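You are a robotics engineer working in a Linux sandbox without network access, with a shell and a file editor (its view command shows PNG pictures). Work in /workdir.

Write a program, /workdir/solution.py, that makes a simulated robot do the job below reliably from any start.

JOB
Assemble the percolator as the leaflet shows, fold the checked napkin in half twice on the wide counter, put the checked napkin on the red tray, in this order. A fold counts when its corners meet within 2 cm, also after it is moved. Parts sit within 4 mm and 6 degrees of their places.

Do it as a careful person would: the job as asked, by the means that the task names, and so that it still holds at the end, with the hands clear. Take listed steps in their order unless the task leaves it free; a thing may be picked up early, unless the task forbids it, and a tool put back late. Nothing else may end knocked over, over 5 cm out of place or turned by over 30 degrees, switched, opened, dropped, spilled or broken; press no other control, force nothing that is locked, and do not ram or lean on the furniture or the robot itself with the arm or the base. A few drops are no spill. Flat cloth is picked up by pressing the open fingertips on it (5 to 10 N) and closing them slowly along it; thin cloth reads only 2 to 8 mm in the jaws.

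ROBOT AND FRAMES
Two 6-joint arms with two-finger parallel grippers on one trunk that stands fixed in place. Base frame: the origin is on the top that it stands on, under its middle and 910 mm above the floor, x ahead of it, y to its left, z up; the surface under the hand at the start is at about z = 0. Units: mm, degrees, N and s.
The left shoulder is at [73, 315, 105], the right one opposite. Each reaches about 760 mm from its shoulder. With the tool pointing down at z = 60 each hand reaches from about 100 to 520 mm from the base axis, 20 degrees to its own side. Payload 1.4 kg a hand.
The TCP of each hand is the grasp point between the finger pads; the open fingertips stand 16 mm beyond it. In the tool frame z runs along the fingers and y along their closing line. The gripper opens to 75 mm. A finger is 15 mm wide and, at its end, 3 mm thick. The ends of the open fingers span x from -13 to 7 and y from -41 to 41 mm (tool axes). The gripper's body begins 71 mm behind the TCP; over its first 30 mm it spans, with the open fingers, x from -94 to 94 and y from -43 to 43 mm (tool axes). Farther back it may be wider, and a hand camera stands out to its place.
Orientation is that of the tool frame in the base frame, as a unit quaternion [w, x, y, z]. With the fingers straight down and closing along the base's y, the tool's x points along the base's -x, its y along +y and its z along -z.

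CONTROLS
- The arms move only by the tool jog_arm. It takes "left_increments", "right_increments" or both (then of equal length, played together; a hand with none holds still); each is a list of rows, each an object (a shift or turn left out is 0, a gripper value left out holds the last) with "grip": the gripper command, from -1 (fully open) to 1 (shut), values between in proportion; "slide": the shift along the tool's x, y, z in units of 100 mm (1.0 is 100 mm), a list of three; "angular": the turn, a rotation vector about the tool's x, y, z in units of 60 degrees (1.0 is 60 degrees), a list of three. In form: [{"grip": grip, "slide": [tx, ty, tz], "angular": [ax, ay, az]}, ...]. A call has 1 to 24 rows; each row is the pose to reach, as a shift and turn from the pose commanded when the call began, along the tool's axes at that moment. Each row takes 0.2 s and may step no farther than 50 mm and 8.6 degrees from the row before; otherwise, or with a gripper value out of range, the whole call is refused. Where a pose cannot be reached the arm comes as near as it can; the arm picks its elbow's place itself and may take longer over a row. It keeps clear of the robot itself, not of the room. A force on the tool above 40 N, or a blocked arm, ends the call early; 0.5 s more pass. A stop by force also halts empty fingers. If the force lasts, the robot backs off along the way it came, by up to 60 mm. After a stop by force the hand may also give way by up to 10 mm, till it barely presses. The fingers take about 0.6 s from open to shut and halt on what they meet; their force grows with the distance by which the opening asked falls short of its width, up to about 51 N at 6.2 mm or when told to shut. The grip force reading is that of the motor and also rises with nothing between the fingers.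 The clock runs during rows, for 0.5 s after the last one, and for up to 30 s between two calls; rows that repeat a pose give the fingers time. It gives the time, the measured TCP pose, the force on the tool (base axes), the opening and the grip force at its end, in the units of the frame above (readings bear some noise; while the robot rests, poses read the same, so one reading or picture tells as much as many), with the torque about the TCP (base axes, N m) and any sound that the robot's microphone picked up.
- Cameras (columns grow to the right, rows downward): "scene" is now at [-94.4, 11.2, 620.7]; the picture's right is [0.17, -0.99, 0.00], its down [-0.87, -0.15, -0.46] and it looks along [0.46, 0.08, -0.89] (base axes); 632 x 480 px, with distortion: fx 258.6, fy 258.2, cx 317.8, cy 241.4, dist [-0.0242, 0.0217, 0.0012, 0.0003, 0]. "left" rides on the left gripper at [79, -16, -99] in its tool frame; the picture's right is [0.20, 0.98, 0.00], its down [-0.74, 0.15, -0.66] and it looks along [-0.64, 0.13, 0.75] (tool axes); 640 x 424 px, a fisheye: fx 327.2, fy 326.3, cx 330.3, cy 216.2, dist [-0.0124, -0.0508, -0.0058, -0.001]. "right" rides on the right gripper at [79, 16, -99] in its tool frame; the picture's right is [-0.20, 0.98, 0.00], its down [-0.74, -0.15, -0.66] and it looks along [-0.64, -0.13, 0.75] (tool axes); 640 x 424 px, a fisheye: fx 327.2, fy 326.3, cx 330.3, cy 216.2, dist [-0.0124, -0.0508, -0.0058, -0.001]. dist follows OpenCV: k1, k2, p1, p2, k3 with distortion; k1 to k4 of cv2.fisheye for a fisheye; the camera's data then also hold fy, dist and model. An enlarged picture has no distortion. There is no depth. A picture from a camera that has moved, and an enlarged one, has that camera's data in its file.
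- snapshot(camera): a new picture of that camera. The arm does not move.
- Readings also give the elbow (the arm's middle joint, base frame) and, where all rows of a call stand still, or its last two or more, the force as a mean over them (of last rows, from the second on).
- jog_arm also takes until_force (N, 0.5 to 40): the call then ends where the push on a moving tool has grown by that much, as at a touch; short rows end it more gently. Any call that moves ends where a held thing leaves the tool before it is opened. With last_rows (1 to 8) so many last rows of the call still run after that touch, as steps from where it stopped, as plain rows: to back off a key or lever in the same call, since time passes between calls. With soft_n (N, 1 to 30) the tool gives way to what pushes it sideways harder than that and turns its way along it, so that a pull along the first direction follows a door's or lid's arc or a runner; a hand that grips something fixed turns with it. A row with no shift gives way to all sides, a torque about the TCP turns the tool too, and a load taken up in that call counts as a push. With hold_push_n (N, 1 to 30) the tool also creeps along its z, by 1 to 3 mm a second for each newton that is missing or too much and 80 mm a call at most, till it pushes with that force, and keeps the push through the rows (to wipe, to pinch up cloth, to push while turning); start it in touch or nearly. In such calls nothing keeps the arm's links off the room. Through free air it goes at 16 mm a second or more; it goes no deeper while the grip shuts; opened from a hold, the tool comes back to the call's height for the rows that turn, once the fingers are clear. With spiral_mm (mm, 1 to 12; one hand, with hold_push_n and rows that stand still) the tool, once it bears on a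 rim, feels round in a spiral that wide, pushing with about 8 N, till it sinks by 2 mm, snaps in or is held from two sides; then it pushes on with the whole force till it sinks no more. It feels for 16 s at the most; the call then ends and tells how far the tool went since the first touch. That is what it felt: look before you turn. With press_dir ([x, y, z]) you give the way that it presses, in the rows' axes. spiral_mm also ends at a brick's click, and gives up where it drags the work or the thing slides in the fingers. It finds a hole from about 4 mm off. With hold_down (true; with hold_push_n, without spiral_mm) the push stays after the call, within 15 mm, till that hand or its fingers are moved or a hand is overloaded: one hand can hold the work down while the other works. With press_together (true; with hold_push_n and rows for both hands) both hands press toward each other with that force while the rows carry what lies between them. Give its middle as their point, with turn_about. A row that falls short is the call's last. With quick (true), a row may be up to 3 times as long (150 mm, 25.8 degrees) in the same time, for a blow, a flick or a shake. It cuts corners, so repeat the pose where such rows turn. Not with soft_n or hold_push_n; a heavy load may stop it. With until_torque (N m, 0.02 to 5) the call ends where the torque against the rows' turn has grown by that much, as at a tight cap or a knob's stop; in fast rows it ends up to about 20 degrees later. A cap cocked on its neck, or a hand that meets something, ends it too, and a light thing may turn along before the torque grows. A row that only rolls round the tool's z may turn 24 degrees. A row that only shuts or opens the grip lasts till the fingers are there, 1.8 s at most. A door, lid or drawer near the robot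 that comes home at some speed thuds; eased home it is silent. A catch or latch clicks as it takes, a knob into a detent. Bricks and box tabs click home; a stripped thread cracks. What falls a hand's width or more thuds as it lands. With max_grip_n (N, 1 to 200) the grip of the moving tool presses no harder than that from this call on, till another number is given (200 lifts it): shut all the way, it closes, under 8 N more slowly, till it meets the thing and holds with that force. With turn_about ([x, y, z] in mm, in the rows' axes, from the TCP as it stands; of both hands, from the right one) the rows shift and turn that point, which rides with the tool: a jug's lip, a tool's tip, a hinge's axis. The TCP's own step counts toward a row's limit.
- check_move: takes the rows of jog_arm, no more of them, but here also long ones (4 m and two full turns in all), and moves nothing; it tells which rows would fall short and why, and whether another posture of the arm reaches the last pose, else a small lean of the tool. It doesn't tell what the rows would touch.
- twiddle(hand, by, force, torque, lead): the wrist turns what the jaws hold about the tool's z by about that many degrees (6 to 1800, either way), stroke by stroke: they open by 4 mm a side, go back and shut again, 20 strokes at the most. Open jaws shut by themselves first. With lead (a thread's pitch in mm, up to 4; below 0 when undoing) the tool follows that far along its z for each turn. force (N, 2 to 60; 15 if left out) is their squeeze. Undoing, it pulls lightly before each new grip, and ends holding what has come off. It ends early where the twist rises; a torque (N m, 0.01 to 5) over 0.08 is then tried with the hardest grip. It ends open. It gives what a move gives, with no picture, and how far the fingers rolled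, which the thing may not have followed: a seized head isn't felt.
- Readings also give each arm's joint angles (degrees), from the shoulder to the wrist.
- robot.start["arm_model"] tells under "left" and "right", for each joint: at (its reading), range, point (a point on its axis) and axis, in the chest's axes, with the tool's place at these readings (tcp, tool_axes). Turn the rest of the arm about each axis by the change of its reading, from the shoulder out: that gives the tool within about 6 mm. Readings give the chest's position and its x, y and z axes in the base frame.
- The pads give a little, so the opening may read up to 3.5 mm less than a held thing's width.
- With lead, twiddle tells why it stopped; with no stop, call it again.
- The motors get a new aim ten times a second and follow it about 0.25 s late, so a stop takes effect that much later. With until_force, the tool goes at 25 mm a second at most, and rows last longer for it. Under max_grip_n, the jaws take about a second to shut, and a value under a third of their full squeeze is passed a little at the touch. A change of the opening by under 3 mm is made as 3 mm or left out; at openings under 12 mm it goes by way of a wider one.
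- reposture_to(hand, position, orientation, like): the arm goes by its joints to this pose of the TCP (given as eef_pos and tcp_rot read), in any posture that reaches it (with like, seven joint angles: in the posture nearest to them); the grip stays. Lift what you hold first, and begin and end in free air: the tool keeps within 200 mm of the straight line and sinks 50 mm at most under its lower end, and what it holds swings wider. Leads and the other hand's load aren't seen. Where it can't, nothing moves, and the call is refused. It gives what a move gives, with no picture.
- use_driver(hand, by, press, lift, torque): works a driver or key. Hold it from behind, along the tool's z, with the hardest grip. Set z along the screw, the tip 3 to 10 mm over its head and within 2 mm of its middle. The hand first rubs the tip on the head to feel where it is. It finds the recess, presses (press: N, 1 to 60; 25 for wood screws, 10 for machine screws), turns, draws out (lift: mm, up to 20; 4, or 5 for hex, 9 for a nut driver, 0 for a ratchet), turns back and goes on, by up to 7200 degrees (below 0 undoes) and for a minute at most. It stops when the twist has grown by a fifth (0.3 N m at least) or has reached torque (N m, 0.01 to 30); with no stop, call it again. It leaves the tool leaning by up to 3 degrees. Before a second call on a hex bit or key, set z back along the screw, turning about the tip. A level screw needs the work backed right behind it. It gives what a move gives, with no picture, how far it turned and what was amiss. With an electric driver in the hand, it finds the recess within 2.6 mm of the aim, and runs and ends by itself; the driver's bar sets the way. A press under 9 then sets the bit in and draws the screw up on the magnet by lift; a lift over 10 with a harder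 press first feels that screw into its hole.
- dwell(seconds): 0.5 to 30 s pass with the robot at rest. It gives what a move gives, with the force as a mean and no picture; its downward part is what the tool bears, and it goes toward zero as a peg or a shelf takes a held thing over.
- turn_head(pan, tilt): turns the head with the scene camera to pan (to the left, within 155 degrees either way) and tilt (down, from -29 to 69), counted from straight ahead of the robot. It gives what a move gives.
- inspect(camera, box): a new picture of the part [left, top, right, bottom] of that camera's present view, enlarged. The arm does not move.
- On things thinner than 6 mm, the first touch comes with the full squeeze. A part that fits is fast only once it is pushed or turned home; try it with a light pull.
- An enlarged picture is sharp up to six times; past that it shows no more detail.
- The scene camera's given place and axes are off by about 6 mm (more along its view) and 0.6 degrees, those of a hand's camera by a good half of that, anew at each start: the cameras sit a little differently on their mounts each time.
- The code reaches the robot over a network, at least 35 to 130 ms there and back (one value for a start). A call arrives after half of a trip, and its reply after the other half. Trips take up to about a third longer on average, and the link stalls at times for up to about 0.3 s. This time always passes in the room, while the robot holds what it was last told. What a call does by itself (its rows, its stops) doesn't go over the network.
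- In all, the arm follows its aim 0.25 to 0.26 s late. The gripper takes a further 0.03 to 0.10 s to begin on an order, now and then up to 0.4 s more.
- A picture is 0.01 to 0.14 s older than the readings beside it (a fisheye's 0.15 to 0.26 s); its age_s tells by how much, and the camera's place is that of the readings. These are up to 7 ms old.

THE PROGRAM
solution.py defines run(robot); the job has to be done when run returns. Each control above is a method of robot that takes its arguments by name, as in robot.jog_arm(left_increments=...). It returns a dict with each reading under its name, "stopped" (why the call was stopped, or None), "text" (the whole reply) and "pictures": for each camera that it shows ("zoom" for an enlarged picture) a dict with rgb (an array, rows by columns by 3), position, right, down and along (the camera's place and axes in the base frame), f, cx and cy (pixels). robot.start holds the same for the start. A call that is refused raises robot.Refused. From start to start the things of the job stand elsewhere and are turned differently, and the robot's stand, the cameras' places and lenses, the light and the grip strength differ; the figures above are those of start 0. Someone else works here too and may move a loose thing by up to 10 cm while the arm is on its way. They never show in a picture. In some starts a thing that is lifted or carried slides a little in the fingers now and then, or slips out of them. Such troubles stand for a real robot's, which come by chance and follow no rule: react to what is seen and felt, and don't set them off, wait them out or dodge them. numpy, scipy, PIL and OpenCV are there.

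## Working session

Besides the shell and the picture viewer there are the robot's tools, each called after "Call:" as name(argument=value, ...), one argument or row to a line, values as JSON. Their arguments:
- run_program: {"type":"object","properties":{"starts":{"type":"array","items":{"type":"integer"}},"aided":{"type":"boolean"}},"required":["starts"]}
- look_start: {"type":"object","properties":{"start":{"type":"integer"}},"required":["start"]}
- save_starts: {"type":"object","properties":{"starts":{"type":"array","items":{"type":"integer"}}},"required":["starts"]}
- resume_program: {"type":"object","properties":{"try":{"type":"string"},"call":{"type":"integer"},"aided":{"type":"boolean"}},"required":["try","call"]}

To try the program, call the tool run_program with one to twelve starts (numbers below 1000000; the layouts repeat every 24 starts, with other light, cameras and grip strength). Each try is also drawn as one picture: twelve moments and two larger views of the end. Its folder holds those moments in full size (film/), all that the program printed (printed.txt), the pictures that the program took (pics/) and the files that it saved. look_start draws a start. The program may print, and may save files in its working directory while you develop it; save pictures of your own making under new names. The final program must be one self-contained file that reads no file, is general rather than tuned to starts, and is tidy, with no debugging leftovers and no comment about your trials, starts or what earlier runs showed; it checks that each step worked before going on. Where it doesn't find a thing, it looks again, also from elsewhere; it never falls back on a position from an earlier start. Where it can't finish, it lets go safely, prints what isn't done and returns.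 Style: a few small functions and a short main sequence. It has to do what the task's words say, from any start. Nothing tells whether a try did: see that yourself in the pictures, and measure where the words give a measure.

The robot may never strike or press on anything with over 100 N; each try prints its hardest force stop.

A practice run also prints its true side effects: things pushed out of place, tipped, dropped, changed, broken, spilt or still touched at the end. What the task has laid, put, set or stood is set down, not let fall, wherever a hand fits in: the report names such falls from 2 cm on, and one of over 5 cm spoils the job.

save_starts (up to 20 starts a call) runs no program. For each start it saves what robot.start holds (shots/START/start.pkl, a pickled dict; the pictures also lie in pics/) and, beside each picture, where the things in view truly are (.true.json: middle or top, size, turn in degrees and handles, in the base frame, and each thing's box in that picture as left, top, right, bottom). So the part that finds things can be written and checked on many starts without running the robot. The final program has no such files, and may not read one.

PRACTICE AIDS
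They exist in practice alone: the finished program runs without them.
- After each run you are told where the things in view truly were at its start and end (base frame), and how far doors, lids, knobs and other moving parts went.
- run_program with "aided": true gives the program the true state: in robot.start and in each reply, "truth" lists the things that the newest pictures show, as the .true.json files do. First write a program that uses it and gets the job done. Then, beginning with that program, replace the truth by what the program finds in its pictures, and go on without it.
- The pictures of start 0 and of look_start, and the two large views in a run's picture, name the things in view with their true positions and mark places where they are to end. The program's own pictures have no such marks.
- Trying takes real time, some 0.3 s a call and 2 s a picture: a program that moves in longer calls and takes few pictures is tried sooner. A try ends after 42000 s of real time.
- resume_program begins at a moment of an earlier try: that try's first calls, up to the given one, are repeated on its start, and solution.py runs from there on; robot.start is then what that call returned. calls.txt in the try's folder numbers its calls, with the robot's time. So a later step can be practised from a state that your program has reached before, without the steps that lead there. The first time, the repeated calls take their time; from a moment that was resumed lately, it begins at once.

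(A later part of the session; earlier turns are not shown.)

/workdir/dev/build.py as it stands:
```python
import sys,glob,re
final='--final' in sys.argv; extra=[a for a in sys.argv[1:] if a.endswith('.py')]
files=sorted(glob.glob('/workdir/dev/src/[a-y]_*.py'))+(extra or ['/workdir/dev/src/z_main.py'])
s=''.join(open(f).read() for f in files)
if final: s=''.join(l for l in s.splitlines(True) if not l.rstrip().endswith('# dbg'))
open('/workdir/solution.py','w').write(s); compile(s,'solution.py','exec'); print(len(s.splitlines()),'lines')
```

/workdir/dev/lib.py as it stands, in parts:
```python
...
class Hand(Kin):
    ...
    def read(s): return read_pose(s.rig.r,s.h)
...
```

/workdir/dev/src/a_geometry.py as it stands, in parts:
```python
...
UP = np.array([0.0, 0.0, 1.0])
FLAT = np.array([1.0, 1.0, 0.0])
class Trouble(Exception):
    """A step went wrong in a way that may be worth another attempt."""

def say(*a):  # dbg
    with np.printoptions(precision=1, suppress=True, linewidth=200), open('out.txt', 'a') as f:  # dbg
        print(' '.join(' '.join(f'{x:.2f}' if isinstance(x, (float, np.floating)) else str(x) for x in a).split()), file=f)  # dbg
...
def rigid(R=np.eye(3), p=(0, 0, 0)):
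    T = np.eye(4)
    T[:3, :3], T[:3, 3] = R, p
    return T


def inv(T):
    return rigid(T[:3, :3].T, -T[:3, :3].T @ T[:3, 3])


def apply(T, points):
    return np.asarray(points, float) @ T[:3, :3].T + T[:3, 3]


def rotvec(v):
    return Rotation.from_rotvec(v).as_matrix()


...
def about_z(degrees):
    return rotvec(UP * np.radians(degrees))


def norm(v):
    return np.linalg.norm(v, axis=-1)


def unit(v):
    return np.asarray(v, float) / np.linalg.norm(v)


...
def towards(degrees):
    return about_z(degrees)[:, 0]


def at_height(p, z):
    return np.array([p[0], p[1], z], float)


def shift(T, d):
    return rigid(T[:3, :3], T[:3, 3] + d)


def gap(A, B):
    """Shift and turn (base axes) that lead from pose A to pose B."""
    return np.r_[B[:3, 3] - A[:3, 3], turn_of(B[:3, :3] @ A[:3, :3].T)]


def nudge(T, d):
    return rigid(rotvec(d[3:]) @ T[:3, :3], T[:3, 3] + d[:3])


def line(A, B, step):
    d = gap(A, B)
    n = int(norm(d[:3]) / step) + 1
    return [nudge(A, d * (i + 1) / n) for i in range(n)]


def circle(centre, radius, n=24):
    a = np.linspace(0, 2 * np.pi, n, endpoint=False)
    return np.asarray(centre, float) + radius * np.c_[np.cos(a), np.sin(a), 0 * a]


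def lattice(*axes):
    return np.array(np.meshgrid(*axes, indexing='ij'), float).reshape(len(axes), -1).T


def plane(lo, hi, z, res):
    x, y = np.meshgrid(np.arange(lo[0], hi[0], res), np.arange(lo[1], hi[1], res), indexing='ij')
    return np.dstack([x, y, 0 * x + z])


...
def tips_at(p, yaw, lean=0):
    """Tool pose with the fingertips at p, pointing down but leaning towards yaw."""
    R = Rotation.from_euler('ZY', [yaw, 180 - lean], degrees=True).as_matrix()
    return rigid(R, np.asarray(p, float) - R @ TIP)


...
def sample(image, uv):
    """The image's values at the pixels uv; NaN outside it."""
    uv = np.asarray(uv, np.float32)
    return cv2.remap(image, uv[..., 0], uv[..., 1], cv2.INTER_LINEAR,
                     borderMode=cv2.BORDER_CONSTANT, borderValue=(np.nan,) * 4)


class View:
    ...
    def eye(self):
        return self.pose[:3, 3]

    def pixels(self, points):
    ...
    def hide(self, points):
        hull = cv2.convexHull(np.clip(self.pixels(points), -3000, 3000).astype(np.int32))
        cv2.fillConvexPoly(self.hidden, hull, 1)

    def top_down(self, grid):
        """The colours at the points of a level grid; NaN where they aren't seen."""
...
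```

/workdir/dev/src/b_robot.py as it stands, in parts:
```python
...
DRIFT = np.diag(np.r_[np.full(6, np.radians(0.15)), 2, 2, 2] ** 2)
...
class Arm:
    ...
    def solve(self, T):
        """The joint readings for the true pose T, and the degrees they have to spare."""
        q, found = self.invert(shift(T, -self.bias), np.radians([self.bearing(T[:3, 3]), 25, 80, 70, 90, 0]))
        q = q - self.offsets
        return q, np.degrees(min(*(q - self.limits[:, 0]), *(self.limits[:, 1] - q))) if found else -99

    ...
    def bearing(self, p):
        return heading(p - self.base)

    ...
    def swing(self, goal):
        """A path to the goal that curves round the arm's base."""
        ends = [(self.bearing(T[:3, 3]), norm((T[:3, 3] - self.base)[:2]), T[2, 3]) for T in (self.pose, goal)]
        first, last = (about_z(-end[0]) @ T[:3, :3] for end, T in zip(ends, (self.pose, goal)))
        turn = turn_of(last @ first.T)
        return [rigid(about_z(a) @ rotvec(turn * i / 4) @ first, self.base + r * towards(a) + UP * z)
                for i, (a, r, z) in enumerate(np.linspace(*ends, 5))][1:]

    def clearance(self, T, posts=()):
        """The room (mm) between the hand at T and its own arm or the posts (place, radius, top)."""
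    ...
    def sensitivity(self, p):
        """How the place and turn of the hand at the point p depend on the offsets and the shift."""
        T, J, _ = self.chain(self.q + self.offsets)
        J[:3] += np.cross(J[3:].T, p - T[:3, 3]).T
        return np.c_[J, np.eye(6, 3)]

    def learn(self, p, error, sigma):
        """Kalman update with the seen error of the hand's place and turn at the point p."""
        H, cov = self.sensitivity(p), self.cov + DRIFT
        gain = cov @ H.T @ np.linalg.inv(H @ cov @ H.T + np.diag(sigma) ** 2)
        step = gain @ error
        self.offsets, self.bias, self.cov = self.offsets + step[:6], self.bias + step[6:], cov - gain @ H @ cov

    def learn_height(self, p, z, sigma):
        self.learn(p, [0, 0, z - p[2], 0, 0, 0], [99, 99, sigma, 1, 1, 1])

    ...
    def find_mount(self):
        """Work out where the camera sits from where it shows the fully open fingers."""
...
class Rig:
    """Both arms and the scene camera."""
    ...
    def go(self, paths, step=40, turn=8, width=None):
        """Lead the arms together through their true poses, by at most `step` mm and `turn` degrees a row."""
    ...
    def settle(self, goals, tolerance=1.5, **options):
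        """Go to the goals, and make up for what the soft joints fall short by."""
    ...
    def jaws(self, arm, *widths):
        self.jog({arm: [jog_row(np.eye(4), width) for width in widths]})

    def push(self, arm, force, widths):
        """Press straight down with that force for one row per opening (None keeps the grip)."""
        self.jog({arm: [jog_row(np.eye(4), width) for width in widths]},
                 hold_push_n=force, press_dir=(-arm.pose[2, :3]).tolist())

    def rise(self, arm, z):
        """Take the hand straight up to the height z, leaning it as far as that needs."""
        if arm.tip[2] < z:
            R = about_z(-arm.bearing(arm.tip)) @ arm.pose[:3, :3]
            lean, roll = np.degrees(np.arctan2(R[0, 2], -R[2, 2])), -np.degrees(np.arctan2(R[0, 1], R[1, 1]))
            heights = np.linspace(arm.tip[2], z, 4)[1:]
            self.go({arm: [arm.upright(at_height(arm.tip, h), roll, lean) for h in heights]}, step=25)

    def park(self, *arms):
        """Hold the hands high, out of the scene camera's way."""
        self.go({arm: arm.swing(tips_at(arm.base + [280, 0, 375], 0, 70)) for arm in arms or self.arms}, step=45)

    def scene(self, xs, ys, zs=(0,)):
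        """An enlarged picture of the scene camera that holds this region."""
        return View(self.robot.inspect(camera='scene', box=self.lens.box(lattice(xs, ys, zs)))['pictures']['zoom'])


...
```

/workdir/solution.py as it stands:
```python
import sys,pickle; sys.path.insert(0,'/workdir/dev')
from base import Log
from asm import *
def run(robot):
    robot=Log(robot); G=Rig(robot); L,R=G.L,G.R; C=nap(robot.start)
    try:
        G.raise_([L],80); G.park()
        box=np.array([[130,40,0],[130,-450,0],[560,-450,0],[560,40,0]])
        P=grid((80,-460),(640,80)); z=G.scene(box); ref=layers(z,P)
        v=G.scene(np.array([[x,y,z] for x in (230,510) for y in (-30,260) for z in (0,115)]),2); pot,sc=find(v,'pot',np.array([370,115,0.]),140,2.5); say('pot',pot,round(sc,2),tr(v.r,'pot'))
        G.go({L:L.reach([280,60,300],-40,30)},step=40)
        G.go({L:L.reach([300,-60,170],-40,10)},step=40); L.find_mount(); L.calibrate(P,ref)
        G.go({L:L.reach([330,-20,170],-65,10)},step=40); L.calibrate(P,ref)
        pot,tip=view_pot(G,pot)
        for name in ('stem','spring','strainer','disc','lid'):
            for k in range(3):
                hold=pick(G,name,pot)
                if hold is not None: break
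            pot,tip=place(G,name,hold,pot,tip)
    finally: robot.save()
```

View /workdir/start0/pics/000_scene.png

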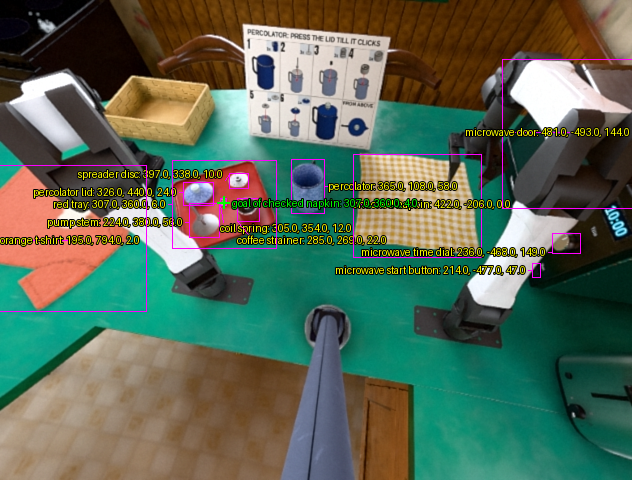

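```bash
cd /workdir; cat > dev/src/c_parts.py <<'EOF'
# ---------------------------------------------------------------- finding the parts

# rings: circular edges as (radius, height, weight, only the near half shows); body: height of the wide part;
# grip: height at which it is held; entry, seat: height of its foot where it first meets the pot or stem, and at the end
Part = namedtuple('Part', 'name rings radius height body grip opening entry seat', defaults=[0] * 7)
POT = Part('pot', ((42, 114.4, .7, 0), (42, 113.2, .7, 1), (39.85, 115, 1, 0), (38.8, 115, .6, 0)), 42, 115)
STEM_TIP = Part('tip', ((2.9, 108, 1, 0),))
STEM = Part('pump stem', ((36.5, 2.5, 1, 0), (37, 1.9, .7, 0)), 37, 104, 3, 82, 60, 115, 4)
SPRING = Part('spring', (), 7.5, 16, 16, 3, 45, 108, 61)
STRAINER = Part('strainer', ((28.5, 35.3, .8, 0), (25.5, 35.8, 1, 0), (28.3, .7, .6, 1), (7.7, 33.8, .3, 0),
                             (4.5, 33.8, .3, 0)), 29, 36, 36, 25, 26, 108, 64)
DISC = Part('spreader disc', ((29.3, 2, 1, 0), (30, 1.4, .7, 0), (8.4, 12, .2, 0), (5.2, 12, .2, 0)),
            30, 12, 3, 5, 45, 108, 100)
LID = Part('lid', ((43, 7.8, 1, 0), (43, 6, .7, 1), (7, 39, .3, 0)), 43, 39, 8, 22, 55, 115, 109)
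PARTS = (STEM, SPRING, STRAINER, DISC, LID)
TRAY_HALF, TRAY_FLOOR = 130, 4
FOUND = 0.4  # the least score of a part that is really there


def envelope(part, p, margin, top=None):
    """Points round a part that stands at p."""
    heights = [part.height] if part is POT else [0, min(part.height, 40) if top is None else top]
    return np.vstack([circle(p + UP * z, part.radius + margin) for z in heights])


def edge_maps(view, p, step):
    """Per pixel: the edge's doubled direction with saturated and with graded strength, and whether it is seen."""
    s = max(0.8, 0.45 * step * view.f[0] / norm(p - view.eye))
    gy, gx = np.gradient(cv2.GaussianBlur(np.sqrt(view.rgb), (0, 0), s) * np.float32(s), axis=(0, 1))
    a, b, m = np.sum(gx * gx - gy * gy, -1), np.sum(2 * gx * gy, -1), np.sum(gx * gx + gy * gy, -1) + 0.08
    seen = cv2.dilate(view.hidden, np.ones((3, 3)), iterations=int(2 * s)) == 0
    return [(np.dstack([a / n, b / n, 1 + 0 * m]) * seen[..., None]).astype(np.float32) for n in (m, m ** 0.75)]


def ring_scores(view, maps, part, T, moves, n):
    """How well the part's rings lie on edges, for each move (shift, turn about its first ring) from the pose T."""
    out = circle([0, 0, 0], 1, n) @ T[:3, :3].T
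    near = out @ unit((view.eye - T[:3, 3]) * FLAT) > 0.35
    rings = np.vstack([np.c_[r * out + (z - part.rings[0][1]) * T[:3, 2], np.cross(T[:3, 2], out), [w] * n][near | (not half)]
                       for r, z, w, half in part.rings])
    scores, weights = [], rings[:, 6]
    for batch in np.array_split(moves[:, None], len(moves) // 2000 + 1):
        points = apply(T, UP * part.rings[0][1]) + rings[:, :3] + batch[..., :3] + np.cross(batch[..., 3:], rings[:, :3])
        uv = view.pixels(points)
        dx, dy = np.moveaxis(view.pixels(points + rings[:, 3:6] / 2) - uv, -1, 0)
        a, b, seen = np.moveaxis(np.nan_to_num(sample(maps, uv)), -1, 0)
        along = (a * (dy * dy - dx * dx) - 2 * b * dx * dy) / (dx * dx + dy * dy + 1e-12)
        scores.append(along @ weights / (seen @ weights + 0.12 * weights.sum()))
    return np.concatenate(scores)


def spring_scores(view, p, span, step):
    """Places round p, and how much each looks like a small, finely striped cylinder."""
    res = step / 3
    grid = plane(p - span - 25, p + span + 25, p[2] + 8, res)
    image = cv2.GaussianBlur(np.sqrt(view.top_down(grid)), (0, 0), 0.7)
    busy = np.sum(np.nan_to_num(np.gradient(image, axis=(0, 1))) ** 2, axis=(0, -1))
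    ray, n = p + UP * 8 - view.eye, int(26 / res)
    slant, xy = ray[:2] / ray[2] * 7, np.dstack(np.mgrid[-n:n + 1, -n:n + 1]) * res
    distance = norm(xy - np.clip(xy @ slant / (slant @ slant), -1, 1)[..., None] * slant)
    inside, around = distance < 7.7, (distance >= 7.7) & (distance < 13)
    scores = 1.6 * cv2.filter2D(np.sqrt(busy / (busy + 0.5)), -1, inside / inside.sum() - around / around.sum())
    within = np.abs(grid - p)[..., :2].max(-1) <= span
    return grid[within] - UP * 8, scores[within]


def search(view, part, T, span, step, depth=0):
    """Places round the pose T, with the part's score at each."""
    if part is SPRING:
        return spring_scores(view, T[:3, 3], span, step)
    steps = np.arange(-(span // step), span // step + 1) * step
    moves = lattice(steps, steps, np.arange(-depth, depth + 0.01, step), [0], [0], [0])
    maps = edge_maps(view, apply(T, UP * part.rings[0][1]), step)[0]
    return T[:3, 3] + moves[:, :3], ring_scores(view, maps, part, T, moves, 32)


def refine(view, part, T, depth=0, tilt=0):
    """The pose near T at which the part fits best, and its score; depth and tilt say how far these may be off."""
    pivot = apply(T, UP * part.rings[0][1])
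    ray = np.r_[(pivot - view.eye) / abs(pivot - view.eye)[2], 0, 0, 0]
    free = np.array([*np.eye(6)[:2], 1.5 * ray, *0.02 * np.eye(6)[3:5]])[:5 if tilt else 3 if depth else 2]
    steps, spread = lattice(*[(0, -1, 1)] * len(free)) @ free, np.array([1e3, 1e3, depth or 1, tilt or 1, tilt or 1, 1])
    move = np.zeros(6)
    for step in (1, 0.5, 0.25):
        saturated, graded = edge_maps(view, pivot, step)
        for size in [step] * 5 + [step / 2] * 2:
            moves = move + steps * size
            scores = ring_scores(view, graded, part, T, moves, 72)
            move = moves[np.argmax(scores * (1 - 0.02 * np.sum((moves / spread) ** 2, 1)))]
    R = rotvec(move[3:])
    return (rigid(R @ T[:3, :3], pivot + move[:3] + R @ (T[:3, 3] - pivot)),
            ring_scores(view, saturated, part, T, move[None], 72)[0])


def locate(view, part, T, span, step, depth=0, tilt=0, deep=0):
    """The part's pose within `span` of the pose T, or None if it isn't there."""
    places, scores = search(view, part, T, span, step, deep)
    T, score = rigid(T[:3, :3], places[scores.argmax()]), scores.max()
    if part is not SPRING:
        T, score = refine(view, part, T, depth, tilt)
    dump(view, part, T, score)  # dbg
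    return T if score > FOUND else None


COUNT = [0]  # dbg
def dump(view, part, T, score):  # dbg
    COUNT[0] += 1; im = view.rgb[..., ::-1].astype(np.uint8).copy(); im[view.hidden > 0] = im[view.hidden > 0] // 2 + np.uint8([60, 0, 60])  # dbg
    for r, z, *_ in part.rings or [(7.5, 0), (7.5, 16)]:  # dbg
        for u in view.pixels(apply(T, circle(UP * z, r, 40))): cv2.circle(im, tuple(np.clip(u, -999, 9999).round().astype(int).tolist()), 1, (0, 255, 255), -1)  # dbg
    cv2.putText(im, f'{COUNT[0]} {score:.2f}', (5, 25), 0, 0.8, (255, 255, 255), 2); cv2.imwrite(f'f{COUNT[0]:03d}_{part.name[:4]}.jpg', im); SCORE[0] = score  # dbg
SCORE = [0]  # dbg
def find_tray(view):
    """The pose of the red tray's middle."""
    grid = plane((50, 0), (700, 680), 8, 4)
    red, green, _ = np.moveaxis(view.top_down(grid) + 4, -1, 0)
    redness, best = np.nan_to_num(np.clip(3 * (red - green) / (red + green), -1, 1)), []
    for yaw in range(0, 90, 3):
        reach = np.abs(plane((-212, -212), (213, 213), 0, 4) @ about_z(yaw)).max(-1) - TRAY_HALF
        inside, outside = (reach < 0) & (reach > -30), (reach > 0) & (reach < 20)
        scores = cv2.filter2D(redness, -1, inside / inside.sum() - outside / outside.sum(), borderType=cv2.BORDER_CONSTANT)
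        best.append((scores.max(), yaw, scores.argmax()))
    score, yaw, index = max(best)
    if score < 0.7:
        raise Trouble('the red tray is not in sight')
    return rigid(about_z(yaw), at_height(grid.reshape(-1, 3)[index], TRAY_FLOOR))


def off_tray(tray, points):
    """How far the points lie outside the tray; below 0 inside it."""
    return np.abs(apply(inv(tray), points)[..., :2]).max(-1) - TRAY_HALF


def survey(view, tray, parts, ruled_out):
    """Where the parts stand: the clearest one is settled first, and hides its place from the others."""
    maps, found, taken = {part: search(view, part, tray, 230, 2.5) for part in parts}, {}, []
    for part, (places, scores) in maps.items():
        scores -= 0.15 * (off_tray(tray, places) > -12) + 0.4 * (part is SPRING)
        for place in ruled_out:
            scores[norm(places - place) < 10] = -1
    while maps:
        part = max(maps, key=lambda k: maps[k][1].max())
        places, scores = maps.pop(part)
        place = found[part] = places[scores.argmax()]
        if off_tray(tray, place) > 0:
            place[2] = 0
        top = place + (place - view.eye) * FLAT * part.body / view.eye[2]
        for other, (places, scores) in maps.items():
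            scores[np.minimum(norm(places - place), norm(places - top)) < part.radius + min(other.radius / 2, 12)] = -1
    return found


EOF
cat > dev/src/d_assembly.py <<'EOF'
# ---------------------------------------------------------------- the percolator

CARRY = 127  # height of a carried part's foot
TRIALS = [(0, 0), (-2, 0), (2, 0), (-4, 0), (4, 0), (0, 2), (0, -2), (-6, 0), (6, 0)]  # offsets for feeling the way in


class Assembly:
    """Puts the parts into the pot with the left hand, steered by its camera."""

    def __init__(self, rig):
        self.rig, self.arm, self.todo = rig, rig.left, list(PARTS)
        self.pot, self.stem_offset, self.hold, self.missed = None, np.zeros(3), None, []

    def sight(self, view, part, p, span):
        """The place of a standing part; the size at which it shows corrects the hand's height."""
        T = locate(view, part, rigid(p=p), span, 1.5 if span < 50 else 2.5, depth=4)
        say(' sight', part.name, None if T is None else T[:3, 3] - p, SCORE[0])  # dbg
        if T is None:
            return None
        place, before = T[:3, 3], self.arm.pose
        if part is not SPRING:
            self.arm.learn_height(place, p[2], 1)
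        change = self.arm.pose @ inv(before)
        view.pose = change @ view.pose
        return at_height(apply(change, place), p[2])

    def pot_from_above(self):
        """Find the pot with the scene camera."""
        self.rig.park()
        view = self.rig.scene((170, 600), (-100, 330), (0, 115))
        T = locate(view, POT, rigid(p=(385, 115, 0)), 200, 2.5)
        if T is None:
            raise Trouble('the pot is not in sight')
        self.pot = T[:3, 3]
        say('pot', self.pot, SCORE[0], truth(self.rig, 'percolator'))  # dbg

    def grasp_poses(self, part, p, yaw, lean):
        """Hovering, just above the part, gripping it, and lifted."""
        back = towards(yaw) * (25 if part is STEM else 10)
        points = p + UP * (part.height + 30) - back, p + UP * (part.height + 5), p + UP * max(part.grip, 5)
        return [tips_at(point, yaw, lean) for point in (*points, at_height(p, CARRY + part.grip))]

    def choose_grasp(self, part, p):
        """The yaw and lean that leave the hand most room, and with which it also reaches over the pot."""
        arm, over, options = self.arm, at_height(self.pot, CARRY + part.grip + 8), []
        least = next((a for a in range(18, 45) if arm.solve(tips_at(over, arm.bearing(over), a))[1] > 4), 45)
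        for lean in (least, least + 6, least + 12):
            for roll in range(-120, 121, 15):
                poses = self.grasp_poses(part, p, arm.bearing(p) + roll, lean)
                room = min(arm.clearance(T, [(self.pot, 48, 118)]) for T in poses)
                options.append((min(room, 12) - 0.03 * abs(roll) - (lean - least), arm.bearing(p) + roll, lean))
            if max(options)[0] > 0:
                break
        say(part.name, 'grasp', np.array(max(options)), arm.bearing(p))  # dbg
        if max(options)[0] < -25:
            raise Trouble(f'there is no room to grip the {part.name}')
        return max(options)[1:]

    def pick(self, part):
        rig, arm = self.rig, self.arm
        self.pot_from_above() if self.pot is None else rig.park(arm)
        view = rig.scene((110, 620), (90, 640), (0, 20))
        ruled_out = [p for p in self.missed if sum(norm(p - q) < 8 for q in self.missed) > 1]
        p = survey(view, find_tray(view), self.todo, ruled_out)[part]
        say(part.name, p, truth(rig, part.name))  # dbg
        self.missed.append(p)
        yaw, lean = self.choose_grasp(part, p)
        rig.go({arm: arm.swing(shift(self.grasp_poses(part, p, yaw, lean)[0], UP * 40))}, width=part.opening)
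        for stage, span in enumerate((30, 6, 4)):
            rig.go({arm: self.grasp_poses(part, p, yaw, lean)[stage]}, step=25)
            if stage == 2 and part is SPRING:
                rig.touch(arm, p[2])
            p = self.sight(arm.look(envelope(part, p, span + 4)), part, p, span)
            if p is None:
                raise Trouble(f'the {part.name} is not where it was seen')
        _, _, grasp, lifted = self.grasp_poses(part, p, yaw, lean)
        if norm((arm.tip - p)[:2]) > 1.5:
            rig.settle({arm: grasp}, 1.2)
        hold = inv(arm.pose) @ rigid(about_z(yaw), p)
        hold[1, 3] = 0
        rig.jaws(arm, 0, 0)
        say(' tip err', arm.tip - p - UP * part.grip, 'width', arm.width)  # dbg
        if not 3 < arm.width < 28:
            raise Trouble(f'the {part.name} was not gripped')
        self.hold, self.missed = hold, []
        rig.go({arm: line(arm.pose, lifted, 40)}, step=25)

    @property
    def foot(self):
        return (self.arm.pose @ self.hold)[:3, 3]

    def held_at(self, p):
        """The hand's pose that stands the held part upright at p."""
        return rigid(about_z(self.arm.bearing(self.pot)), p) @ inv(self.hold)

    def watch(self, part, span, trust):
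        """Take a picture of the held part over the pot and update the places of both."""
        arm = self.arm
        view = arm.look(np.vstack([envelope(POT, self.pot, span + 3), envelope(part, self.foot, 6)]))
        if part is not SPRING:
            before = arm.pose @ self.hold
            T = locate(view, part, before, 9, 1.5, 4, 0.03 if part in (STEM, STRAINER) else 0, deep=9)
            say('  held', None if T is None else gap(before, T) * [1, 1, 1, 57, 57, 57], SCORE[0])  # dbg
            if T is not None:
                slid = norm(np.cross(gap(before, T)[:3], unit(T[:3, 3] - view.eye))) > 1.5
                self.hold = inv(arm.pose) @ nudge(before, gap(before, T) * (1 if slid else trust))
        view.hide(apply(arm.pose @ self.hold, envelope(part, np.zeros(3), 1.5, part.body)))
        pot = self.sight(view, POT, self.pot, span)
        if pot is None:
            self.pot = None
            raise Trouble('the pot is not where it was seen')
        self.pot = pot

    def align(self, part, offset):
        """Bring the held part just over its way in."""
        low = part.entry + (14 if part is LID else 4)
        for look, z in enumerate((low + 7, low, low, low)):
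            self.rig.go({self.arm: self.held_at(at_height(self.pot + offset, z))}, step=25)
            self.watch(part, 5, 1 / (look + 2))
            say('  err', self.foot - self.pot - offset, 'true', truth(self.rig, part.name, 'percolator'))  # dbg
            if z == low and norm((self.foot - self.pot - offset)[:2]) < 0.8:
                break

    def threaded(self):
        """Whether the stem's tip stands out of the held spring."""
        self.rig.go({self.arm: self.held_at(at_height(self.foot, 84))}, step=10)
        view = self.arm.look(envelope(STEM_TIP, at_height(self.foot, 92), 22, 20))
        tip = locate(view, STEM_TIP, rigid(p=self.foot * FLAT), 15, 0.5)
        say('  threaded', None if tip is None else tip[:3, 3] - self.foot, SCORE[0])  # dbg
        return tip is not None and norm((tip[:3, 3] - self.foot)[:2]) < 7

    def insert(self, part):
        rig, arm = self.rig, self.arm
        if self.pot is None:
            self.pot_from_above()
        rig.go({arm: arm.swing(self.held_at(at_height(self.pot, CARRY + 8)))}, step=25)
        self.watch(part, 30, 1)
        for trial in TRIALS:
            offset = self.stem_offset * (part is not LID) + about_z(arm.bearing(self.pot)) @ np.r_[trial, 0]
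            self.align(part, offset)
            rig.push(arm, 3, [None] * (8 if part is LID else 5))
            say('  entry', trial, self.foot - self.pot)  # dbg
            if self.seat(part):
                return
            rig.go({arm: line(arm.pose, self.held_at(at_height(self.foot, part.entry + 10)), 10)}, step=10)
        raise Trouble(f'the {part.name} does not go in')

    def seat(self, part):
        """Take the held part from its way in down to its seat; False if it is stuck or beside its way."""
        rig, arm = self.rig, self.arm
        if part is LID:
            rig.heard = ''
            rig.push(arm, 28, [None] * 8)
            say('  lid', self.foot - self.pot, rig.heard)  # dbg
            return 'snap' in rig.heard or 'click' in rig.heard or self.foot[2] < part.seat + 1
        if self.foot[2] > part.entry - 4.5 or (part is SPRING and not self.threaded()):
            return False
        if part is not DISC:
            goal = self.held_at(at_height(self.pot + self.stem_offset, part.seat + 1))
            rig.go({arm: line(arm.pose, goal, 10)}, step=10)
        if part is not SPRING:
            rig.push(arm, 3, [None] * 6)
        say('  seat', self.foot - self.pot)  # dbg
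        return self.foot[2] < part.seat + 5

    def release(self, part):
        rig, arm = self.rig, self.arm
        rig.jaws(arm, *[arm.width + 11] * 2)
        self.hold = None
        rig.go({arm: line(arm.pose, shift(arm.pose, UP * ((170 if part is LID else 140) - arm.tip[2])), 20)}, step=25)
        rig.jaws(arm, 70)

    def is_seated(self, part):
        """Look whether the part sits in its place, and where the stem's tip stands."""
        view = self.arm.look(envelope(POT, self.pot, 14))
        say('  after', truth(self.rig, part.name, 'percolator'))  # dbg
        if part is LID:
            return locate(view, LID, rigid(p=at_height(self.pot, LID.seat)), 5, 1.5, 4) is not None
        self.pot = next(p for p in (self.sight(view, POT, self.pot, 8), self.pot) if p is not None)
        tip = locate(view, STEM_TIP, rigid(p=self.pot), 4, 0.5)
        say('  tip', None if tip is None else tip[:3, 3] - self.pot, SCORE[0], truth(self.rig, 'pump stem', 'percolator'))  # dbg
        if tip is not None:
            self.stem_offset = (tip[:3, 3] - self.pot) * FLAT
        if part in (STEM, SPRING):
            return tip is not None
        return locate(view, part, rigid(p=at_height(self.pot, part.seat)), 4, 1, 3) is not None

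    def fit(self, part):
        """Pick the part up, unless it is held already, and put it in its place."""
        rig, arm = self.rig, self.arm
        if arm.width < 3 or self.hold is None:
            self.hold = None
            rig.jaws(arm, part.opening)
            rig.rise(arm, 150)
            self.pick(part)
        else:
            rig.rise(arm, CARRY + part.grip + 8)
        self.insert(part)
        self.release(part)

    def run(self):
        for part in PARTS:
            attempt(self.fit, part, tries=6)
            if not (self.is_seated(part) or self.is_seated(part)):
                raise Trouble(f'the {part.name} is not in its place')
            self.todo.remove(part)


def truth(rig, name, base=None):  # dbg
    def one(n):  # dbg
        t = [t for t in rig.robot.truth if (t['name'] == n if n == 'percolator' else t['name'].endswith(n)) and 'centre' in t]  # dbg
        if not t: return np.full(4, np.nan)  # dbg
        t = t[0]; c = at_height(t['centre'], t['foot_top_z'][0])  # dbg
        return np.r_[c + 9.5 * towards(t['yaw']) * (n == 'percolator'), t['tilt']]  # dbg
    return (one(name) - (one(base) if base else 0)) if rig.robot.truth else ''  # dbg
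class Log:  # dbg
    def __init__(s, robot): s.r, s.start, s.Refused, s.truth, s.n, s.t = robot, robot.start, robot.Refused, robot.start.get('truth', []), 0, 0  # dbg
    def __getattr__(s, n):  # dbg
        def g(**kw):  # dbg
            r = getattr(s.r, n)(**kw); s.n += 1; s.t = r.get('t', s.t)  # dbg
            if r.get('pictures'): s.truth = r.get('truth', [])  # dbg
            return r  # dbg
        return g  # dbg
EOF
python3 - <<'EOF'
import re
p='/workdir/dev/src/b_robot.py'; s=open(p).read()
s=s.replace('''    def rise(self, arm, z):''','''    def touch(self, arm, z, force=3, rows=5):
        """Lower the fingertips on to a surface at the height z, and learn the hand's height from it."""
        self.push(arm, force, [None] * rows)
        corners = apply(arm.pose, lattice((-8, 6), (-arm.width / 2, arm.width / 2), [16]))
        say('  touch', arm.side, corners[:, 2].min() - z)  # dbg
        arm.learn_height(corners[corners[:, 2].argmin()], z, 0.3)

    def rise(self, arm, z):''')
open(p,'w').write(s)
p='/workdir/dev/src/a_geometry.py'; s=open(p).read()
s=s.replace('''def say(*a):  # dbg''','''def attempt(step, *arguments, tries):
    """Do a step, beginning it anew after trouble."""
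    for left in reversed(range(tries)):
        try:
            return step(*arguments)
        except Trouble as trouble:
            say('TROUBLE', step.__name__, trouble)  # dbg
            if not left:
                raise
            print(f'Trying again: {trouble}')


def say(*a):  # dbg''')
open(p,'w').write(s)
EOF
cat > dev/src/e_cloth_vision.py <<'EOF'
# ---------------------------------------------------------------- seeing the napkin

Layers = namedtuple('Layers', 'cloth counter checks')


def blur(image, sigma):
    return cv2.GaussianBlur(image.astype(np.float32), (0, 0), sigma)


def disk(radius):
    return cv2.getStructuringElement(cv2.MORPH_ELLIPSE, (2 * round(radius) + 1,) * 2)


def layers(view, grid):
    """On a level grid: where the checked cloth shows, where the green counter does, and the checks' contrast."""
    res = grid[1, 0, 0] - grid[0, 0, 0]
    image = view.top_down(grid)
    seen = np.isfinite(image).all(-1)
    r, g, b = np.moveaxis(np.nan_to_num(image) + 4, -1, 0)
    counter, yellow = (r < 0.7 * g) & (b < 1.1 * g) & seen, (g - b) / (g + b)
    dots = (yellow > 0.2) & (r > 0.9 * g) & (r < 1.7 * g) & (g > 50) & seen
    level = blur(g * dots, 20 / res) / (blur(dots, 20 / res) + 1e-6)
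    cloth = (cv2.dilate(dots.astype(np.uint8), disk(12 / res)) > 0) & ~counter & (g > 0.7 * level) & seen
    share = blur(cloth, 12 / res) + 1e-6
    checks = (yellow - blur(yellow * cloth, 12 / res) / share) * cloth
    return Layers(cloth, counter, checks / np.sqrt(blur(checks ** 2, 12 / res) / share + 1e-3))


COUNTER = plane((80, -480), (660, 100), 1, 2)


def calibrate(arm, reference):
    """Match the hand camera's picture of the napkin to the scene camera's, and learn the arm's errors from it."""
    view, move = arm.look(), np.zeros(6)
    start, H = view.pose, arm.sensitivity(view.eye)
    prior = np.linalg.inv(H @ (arm.cov + DRIFT) @ H.T + np.diag([1, 1, 1, .005, .005, .005]) ** 2)
    for scale in np.repeat((7, 4, 2, 1), 5):
        seen, rays = layers(view, COUNTER), COUNTER - view.eye
        known, both = (seen.cloth | seen.counter) & (reference.cloth | reference.counter), seen.cloth & reference.cloth
        terms = [(3 * seen.cloth, 3 * reference.cloth, known), (seen.checks, reference.checks, both)]
        A, b = prior.copy(), -prior @ move
        for mine, theirs, mask in terms[:2 if scale <= 2 else 1]:
            mine, theirs = (blur(image * mask, scale) / (blur(mask, scale) + 1e-3) for image in (mine, theirs))
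            (gx, gy), error, d = np.array(np.gradient((mine + theirs) / 2, 2))[:, mask], (mine - theirs)[mask], rays[mask]
            slope = np.c_[gx, gy, -(gx * d[:, 0] + gy * d[:, 1]) / d[:, 2]]
            J = np.c_[slope, np.cross(d, slope)]
            weighted = J.T * 0.5 / scale ** 2 / ((norm(d) / 200) ** 2 + 0.5) / (1 + (error / 0.7) ** 2)
            A, b = A + weighted @ J, b + weighted @ error
        move = move + np.linalg.solve(A, b)
        view.pose = nudge(start, move)
    match = np.corrcoef(seen.checks[both], reference.checks[both])[0, 1] if both.sum() > 200 else 0
    say('cal', arm.side, move * [1, 1, 1, 57, 57, 57], match, both.sum())  # dbg
    if match > 0.75:
        arm.learn(start[:3, 3], move, [.5, .5, .5, .005, .005, .005])
    return match > 0.75


EOF
cat > dev/m_asm.py <<'EOF'
def run(robot):
    rig = Rig(Log(robot)); L = rig.left
    try:
        rig.rise(L, L.tip[2] + 80); rig.park()
        ref = layers(rig.scene((130, 560), (-450, 40)), COUNTER)
        rig.go({L: L.swing(tips_at((300, -60, 260), -40, 30))})
        rig.go({L: tips_at((300, -60, 170), -40, 10)}); L.find_mount(); calibrate(L, ref)
        rig.go({L: tips_at((330, -20, 170), -65, 12)}); calibrate(L, ref)
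        rig.rise(L, 250)
        Assembly(rig).run(); say('DONE', rig.robot.n, rig.robot.t)
    except Trouble as e: say('FAILED', e)
EOF
python3 dev/build.py dev/m_asm.py; grep -n "truth" start0/pics/*.json | head -3; ls shots/0 shots/0/pics
```

```text
874 lines
shots/0:
pics
start.pkl

shots/0/pics:
000_left.json
000_left.png
000_left.true.json
000_right.json
000_right.png
000_right.true.json
000_scene.json
000_scene.png
000_scene.true.json
```

Call:
run_program(
  starts=[0,10,18,6],
  aided=true,
)

```text
start 0: the program ran to its end; ended at 181 s after 161 calls; force stops 0; side effects: none; picture: runs/023_start0/film.png
truly, at the start (base frame, mm): percolator middle [365.0, 108.0, 58.0], turned 176.0 degrees; pump stem middle [224.0, 380.0, 56.0], turned 122.0 degrees; coil spring middle [305.0, 354.0, 12.0], turned 122.0 degrees; coffee strainer middle [285.0, 269.0, 22.0], turned 122.0 degrees; spreader disc middle [397.0, 338.0, 10.0], turned 122.0 degrees; percolator lid middle [326.0, 440.0, 24.0], turned 122.0 degrees; checked napkin middle [422.0, -206.0, 0.0], its own corners [[238.0, -36.0, 1.0], [255.0, -379.0, 1.0], [597.0, -368.0, 1.0], [579.0, -26.0, 1.0]], 100% lying open; wide counter top [400.0, 70.0, 0.0], turned -90.0 degrees; red tray top [307.0, 360.0, 4.0], turned 122.0 degrees; red tray middle [307.0, 360.0, 6.0], turned 122.0 degrees; microwave door middle [481.0, -493.0, 144.0], turned to 0.0 degrees (shut 0.0, open 100.0); microwave time dial middle [236.0, -468.0, 149.0], turned to 0.0 degrees (shut 0.0, open 330.0); microwave stop button middle [258.0, -477.0, 47.0], slid to -0.0 (shut 0.0, open 2.0); microwave start button middle [214.0, -477.0, 47.0], slid to -0.0 (shut 0.0, open 2.0); orange t-shirt middle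 [195.0, 794.0, 2.0], its own corners (two of the hem, then the upper outer ends) [[362.0, 1025.0, 2.0], [29.0, 1025.0, 2.0], [-57.0, 679.0, 3.0], [447.0, 679.0, 3.0]], the middle of its top edge [195.0, 591.0, 2.0], 100% lying open; microwave turntable middle [472.0, -663.0, 49.0], turned to 0.0 degrees (shut 0.0, open 90.0)
truly, at the end (base frame, mm): percolator middle [367.0, 109.0, 58.0], turned 174.0 degrees; percolator lid middle [357.0, 110.0, 129.0], turned 61.0 degrees; checked napkin middle [422.0, -206.0, 0.0], its own corners [[238.0, -36.0, 1.0], [255.0, -379.0, 1.0], [597.0, -368.0, 1.0], [579.0, -26.0, 1.0]], 100% lying open; wide counter top [400.0, 70.0, 0.0], turned -90.0 degrees; red tray top [307.0, 360.0, 4.0], turned 122.0 degrees; red tray middle [307.0, 360.0, 6.0], turned 122.0 degrees; microwave time dial middle [236.0, -468.0, 149.0], turned to 0.0 degrees (shut 0.0, open 330.0); microwave door middle [481.0, -493.0, 144.0], turned to 0.0 degrees (shut 0.0, open 100.0); percolator leaflet middle [697.0, 156.0, 133.0], turned -90.0 degrees; microwave stop button middle [258.0, -477.0, 47.0], slid to -0.0 (shut 0.0, open 2.0); microwave start button middle [214.0, -477.0, 47.0], slid to -0.0 (shut 0.0, open 2.0); glass dish middle [425.0, -678.0, 296.0], turned 180.0 degrees
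truly, parts that move: microwave door turns from 0 (shut) to 100 (open) degrees: 0 at the start, 0 to 0 on the way, 0 at the end; microwave time dial turns from 0 (shut) to 330 (open) degrees: 0 at the start, 0 to 0 on the way, 0 at the end; microwave stop button slides from 0 (shut) to 2 (open) mm: -0 at the start, -0 to -0 on the way, -0 at the end; microwave start button slides from 0 (shut) to 2 (open) mm: -0 at the start, -0 to -0 on the way, -0 at the end; microwave turntable turns from 0 (shut) to 90 (open) degrees: 0 at the start, 0 to 0 on the way, 0 at the end

start 10: the program ran to its end; ended at 228 s after 202 calls; force stops 0; side effects: none; picture: runs/023_start10/film.png
truly, at the start (base frame, mm): percolator middle [355.0, 202.0, 58.0], turned 6.0 degrees; pump stem middle [195.0, 376.0, 56.0], turned 176.0 degrees; coil spring middle [263.0, 428.0, 12.0], turned 176.0 degrees; coffee strainer middle [320.0, 362.0, 22.0], turned 176.0 degrees; spreader disc middle [329.0, 494.0, 10.0], turned 176.0 degrees; percolator lid middle [205.0, 494.0, 24.0], turned 176.0 degrees; checked napkin middle [373.0, -142.0, 0.0], its own corners [[209.0, 47.0, 1.0], [188.0, -295.0, 1.0], [529.0, -323.0, 1.0], [550.0, 19.0, 1.0]], 100% lying open; wide counter top [400.0, 120.0, 0.0], turned -90.0 degrees; red tray top [259.0, 432.0, 4.0], turned 176.0 degrees; microwave door middle [481.0, -443.0, 144.0], turned to 0.0 degrees (shut 0.0, open 100.0); microwave stop button middle [258.0, -427.0, 47.0], slid to -0.0 (shut 0.0, open 2.0); red tray middle [259.0, 432.0, 6.0], turned 176.0 degrees; microwave start button middle [214.0, -427.0, 47.0], slid to -0.0 (shut 0.0, open 2.0); orange t-shirt middle [195.0, 844.0, 2.0], its own corners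 (two of the hem, then the upper outer ends) [[362.0, 1075.0, 2.0], [29.0, 1075.0, 2.0], [-57.0, 729.0, 3.0], [447.0, 729.0, 3.0]], the middle of its top edge [195.0, 641.0, 2.0], 100% lying open; microwave turntable middle [472.0, -614.0, 49.0], turned to 0.0 degrees (shut 0.0, open 90.0); toaster cancel button middle [-10.0, -445.0, 38.0], slid to -0.0 (shut 0.0, open 2.0)
truly, at the end (base frame, mm): percolator middle [357.0, 203.0, 58.0], turned 5.0 degrees; percolator lid middle [366.0, 204.0, 129.0], turned 93.0 degrees; checked napkin middle [373.0, -142.0, 0.0], its own corners [[209.0, 47.0, 1.0], [188.0, -295.0, 1.0], [529.0, -323.0, 1.0], [550.0, 19.0, 1.0]], 100% lying open; wide counter top [400.0, 120.0, 0.0], turned -90.0 degrees; red tray top [259.0, 432.0, 4.0], turned 176.0 degrees; microwave time dial middle [236.0, -418.0, 149.0], turned to 0.0 degrees (shut 0.0, open 330.0); percolator leaflet middle [606.0, 335.0, 133.0], turned -104.0 degrees; red tray middle [259.0, 432.0, 6.0], turned 176.0 degrees; microwave door middle [481.0, -443.0, 144.0], turned to 0.0 degrees (shut 0.0, open 100.0); glass dish middle [425.0, -628.0, 296.0], turned 180.0 degrees; microwave stop button middle [258.0, -427.0, 47.0], slid to -0.0 (shut 0.0, open 2.0); microwave start button middle [214.0, -427.0, 47.0], slid to -0.0 (shut 0.0, open 2.0)
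truly, parts that move: microwave door turns from 0 (shut) to 100 (open) degrees: 0 at the start, 0 to 0 on the way, 0 at the end; microwave stop button slides from 0 (shut) to 2 (open) mm: -0 at the start, -0 to -0 on the way, -0 at the end; microwave start button slides from 0 (shut) to 2 (open) mm: -0 at the start, -0 to -0 on the way, -0 at the end; microwave turntable turns from 0 (shut) to 90 (open) degrees: 0 at the start, 0 to 0 on the way, 0 at the end; toaster cancel button slides from 0 (shut) to 2 (open) mm: -0 at the start, -0 to -0 on the way, -0 at the end; microwave time dial turns from 0 (shut) to 330 (open) degrees: 0 at the start, 0 to 0 on the way, 0 at the end
Trying again: the pot is not where it was seen
Trying again: the pot is not where it was seen

start 18: the program ran to its end; ended at 292 s after 282 calls; force stops 0; side effects: none; picture: runs/023_start18/film.png
truly, at the start (base frame, mm): percolator middle [439.0, 66.0, 58.0], turned 9.0 degrees; pump stem middle [260.0, 223.0, 56.0], turned -161.0 degrees; coil spring middle [303.0, 296.0, 12.0], turned -161.0 degrees; coffee strainer middle [381.0, 257.0, 22.0], turned -161.0 degrees; spreader disc middle [339.0, 382.0, 10.0], turned -161.0 degrees; percolator lid middle [224.0, 335.0, 24.0], turned -161.0 degrees; checked napkin middle [376.0, -256.0, 0.0], its own corners [[175.0, -107.0, 1.0], [229.0, -446.0, 1.0], [568.0, -398.0, 1.0], [513.0, -60.0, 1.0]], 100% lying open; wide counter top [400.0, 20.0, 0.0], turned -90.0 degrees; red tray top [297.0, 299.0, 4.0], turned -161.0 degrees; red tray middle [297.0, 299.0, 6.0], turned -161.0 degrees; microwave door middle [481.0, -543.0, 144.0], turned to 0.0 degrees (shut 0.0, open 100.0); microwave time dial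 middle [236.0, -518.0, 149.0], turned to 0.0 degrees (shut 0.0, open 330.0); microwave stop button middle [258.0, -527.0, 47.0], slid to -0.0 (shut 0.0, open 2.0); percolator leaflet middle [680.0, 210.0, 133.0], turned -99.0 degrees; microwave start button middle [214.0, -527.0, 47.0], slid to -0.0 (shut 0.0, open 2.0); splint basket middle [630.0, 630.0, 43.0], turned -180.0 degrees
truly, at the end (base frame, mm): percolator middle [440.0, 66.0, 58.0], turned 9.0 degrees; percolator lid middle [449.0, 68.0, 129.0], turned 106.0 degrees; checked napkin middle [376.0, -256.0, 0.0], its own corners [[175.0, -107.0, 1.0], [229.0, -446.0, 1.0], [568.0, -398.0, 1.0], [513.0, -60.0, 1.0]], 100% lying open; wide counter top [400.0, 20.0, 0.0], turned -90.0 degrees; red tray top [298.0, 299.0, 4.0], turned -161.0 degrees; percolator leaflet middle [680.0, 210.0, 133.0], turned -99.0 degrees; red tray middle [298.0, 299.0, 6.0], turned -161.0 degrees; microwave time dial middle [236.0, -518.0, 149.0], turned to 0.0 degrees (shut 0.0, open 330.0); microwave door middle [481.0, -543.0, 144.0], turned to 0.0 degrees (shut 0.0, open 100.0); microwave stop button middle [258.0, -527.0, 47.0], slid to -0.0 (shut 0.0, open 2.0); microwave start button middle [214.0, -527.0, 47.0], slid to -0.0 (shut 0.0, open 2.0); glass dish middle [425.0, -728.0, 296.0], turned 180.0 degrees
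truly, parts that move: microwave door turns from 0 (shut) to 100 (open) degrees: 0 at the start, 0 to 0 on the way, 0 at the end; microwave time dial turns from 0 (shut) to 330 (open) degrees: 0 at the start, 0 to 0 on the way, 0 at the end; microwave stop button slides from 0 (shut) to 2 (open) mm: -0 at the start, -0 to -0 on the way, -0 at the end; microwave start button slides from 0 (shut) to 2 (open) mm: -0 at the start, -0 to -0 on the way, -0 at the end; microwave turntable turns from 0 (shut) to 90 (open) degrees: 0 at the start, 0 to 0 on the way, 0 at the end
Trying again: the pump stem is not where it was seen
Trying again: the pump stem is not where it was seen
Trying again: the spring does not go in

start 6: the program ran to its end; ended at 181 s after 149 calls; force stops 0; side effects: none; picture: runs/023_start6/film.png
truly, at the start (base frame, mm): percolator middle [397.0, 113.0, 58.0], turned 34.0 degrees; pump stem middle [277.0, 458.0, 56.0], turned 101.0 degrees; coil spring middle [344.0, 405.0, 12.0], turned 101.0 degrees; coffee strainer middle [295.0, 333.0, 22.0], turned 101.0 degrees; spreader disc middle [425.0, 357.0, 10.0], turned 101.0 degrees; percolator lid middle [393.0, 478.0, 24.0], turned 101.0 degrees; checked napkin middle [400.0, -146.0, 0.0], its own corners [[220.0, 28.0, 1.0], [229.0, -316.0, 1.0], [571.0, -312.0, 1.0], [562.0, 31.0, 1.0]], 100% lying open; wide counter top [400.0, 70.0, 0.0], turned -90.0 degrees; red tray top [347.0, 410.0, 4.0], turned 101.0 degrees; red tray middle [347.0, 410.0, 6.0], turned 101.0 degrees; microwave door middle [481.0, -493.0, 144.0], turned to 0.0 degrees (shut 0.0, open 100.0); microwave time dial middle [236.0, -468.0, 149.0], turned to 0.0 degrees (shut 0.0, open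 330.0); microwave stop button middle [258.0, -477.0, 47.0], slid to -0.0 (shut 0.0, open 2.0); microwave start button middle [214.0, -477.0, 47.0], slid to -0.0 (shut 0.0, open 2.0); orange t-shirt middle [195.0, 794.0, 2.0], its own corners (two of the hem, then the upper outer ends) [[362.0, 1025.0, 2.0], [29.0, 1025.0, 2.0], [-57.0, 679.0, 3.0], [447.0, 679.0, 3.0]], the middle of its top edge [195.0, 591.0, 2.0], 100% lying open; microwave turntable middle [472.0, -663.0, 49.0], turned to 0.0 degrees (shut 0.0, open 90.0)
truly, at the end (base frame, mm): percolator middle [396.0, 113.0, 58.0], turned 34.0 degrees; percolator lid middle [404.0, 119.0, 129.0], turned 43.0 degrees; checked napkin middle [400.0, -146.0, 0.0], its own corners [[220.0, 28.0, 1.0], [229.0, -316.0, 1.0], [571.0, -312.0, 1.0], [562.0, 31.0, 1.0]], 100% lying open; wide counter top [400.0, 70.0, 0.0], turned -90.0 degrees; red tray top [347.0, 410.0, 4.0], turned 101.0 degrees; percolator leaflet middle [627.0, 272.0, 133.0], turned -90.0 degrees; microwave time dial middle [236.0, -468.0, 149.0], turned to 0.0 degrees (shut 0.0, open 330.0); red tray middle [347.0, 410.0, 6.0], turned 101.0 degrees; microwave door middle [481.0, -493.0, 144.0], turned to 0.0 degrees (shut 0.0, open 100.0); microwave stop button middle [258.0, -477.0, 47.0], slid to -0.0 (shut 0.0, open 2.0); microwave start button middle [214.0, -477.0, 47.0], slid to -0.0 (shut 0.0, open 2.0); glass dish middle [425.0, -678.0, 296.0], turned 180.0 degrees
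truly, parts that move: microwave door turns from 0 (shut) to 100 (open) degrees: 0 at the start, 0 to 0 on the way, 0 at the end; microwave time dial turns from 0 (shut) to 330 (open) degrees: 0 at the start, 0 to 0 on the way, 0 at the end; microwave stop button slides from 0 (shut) to 2 (open) mm: -0 at the start, -0 to -0 on the way, -0 at the end; microwave start button slides from 0 (shut) to 2 (open) mm: -0 at the start, -0 to -0 on the way, -0 at the end; microwave turntable turns from 0 (shut) to 90 (open) degrees: 0 at the start, 0 to 0 on the way, 0 at the end
```

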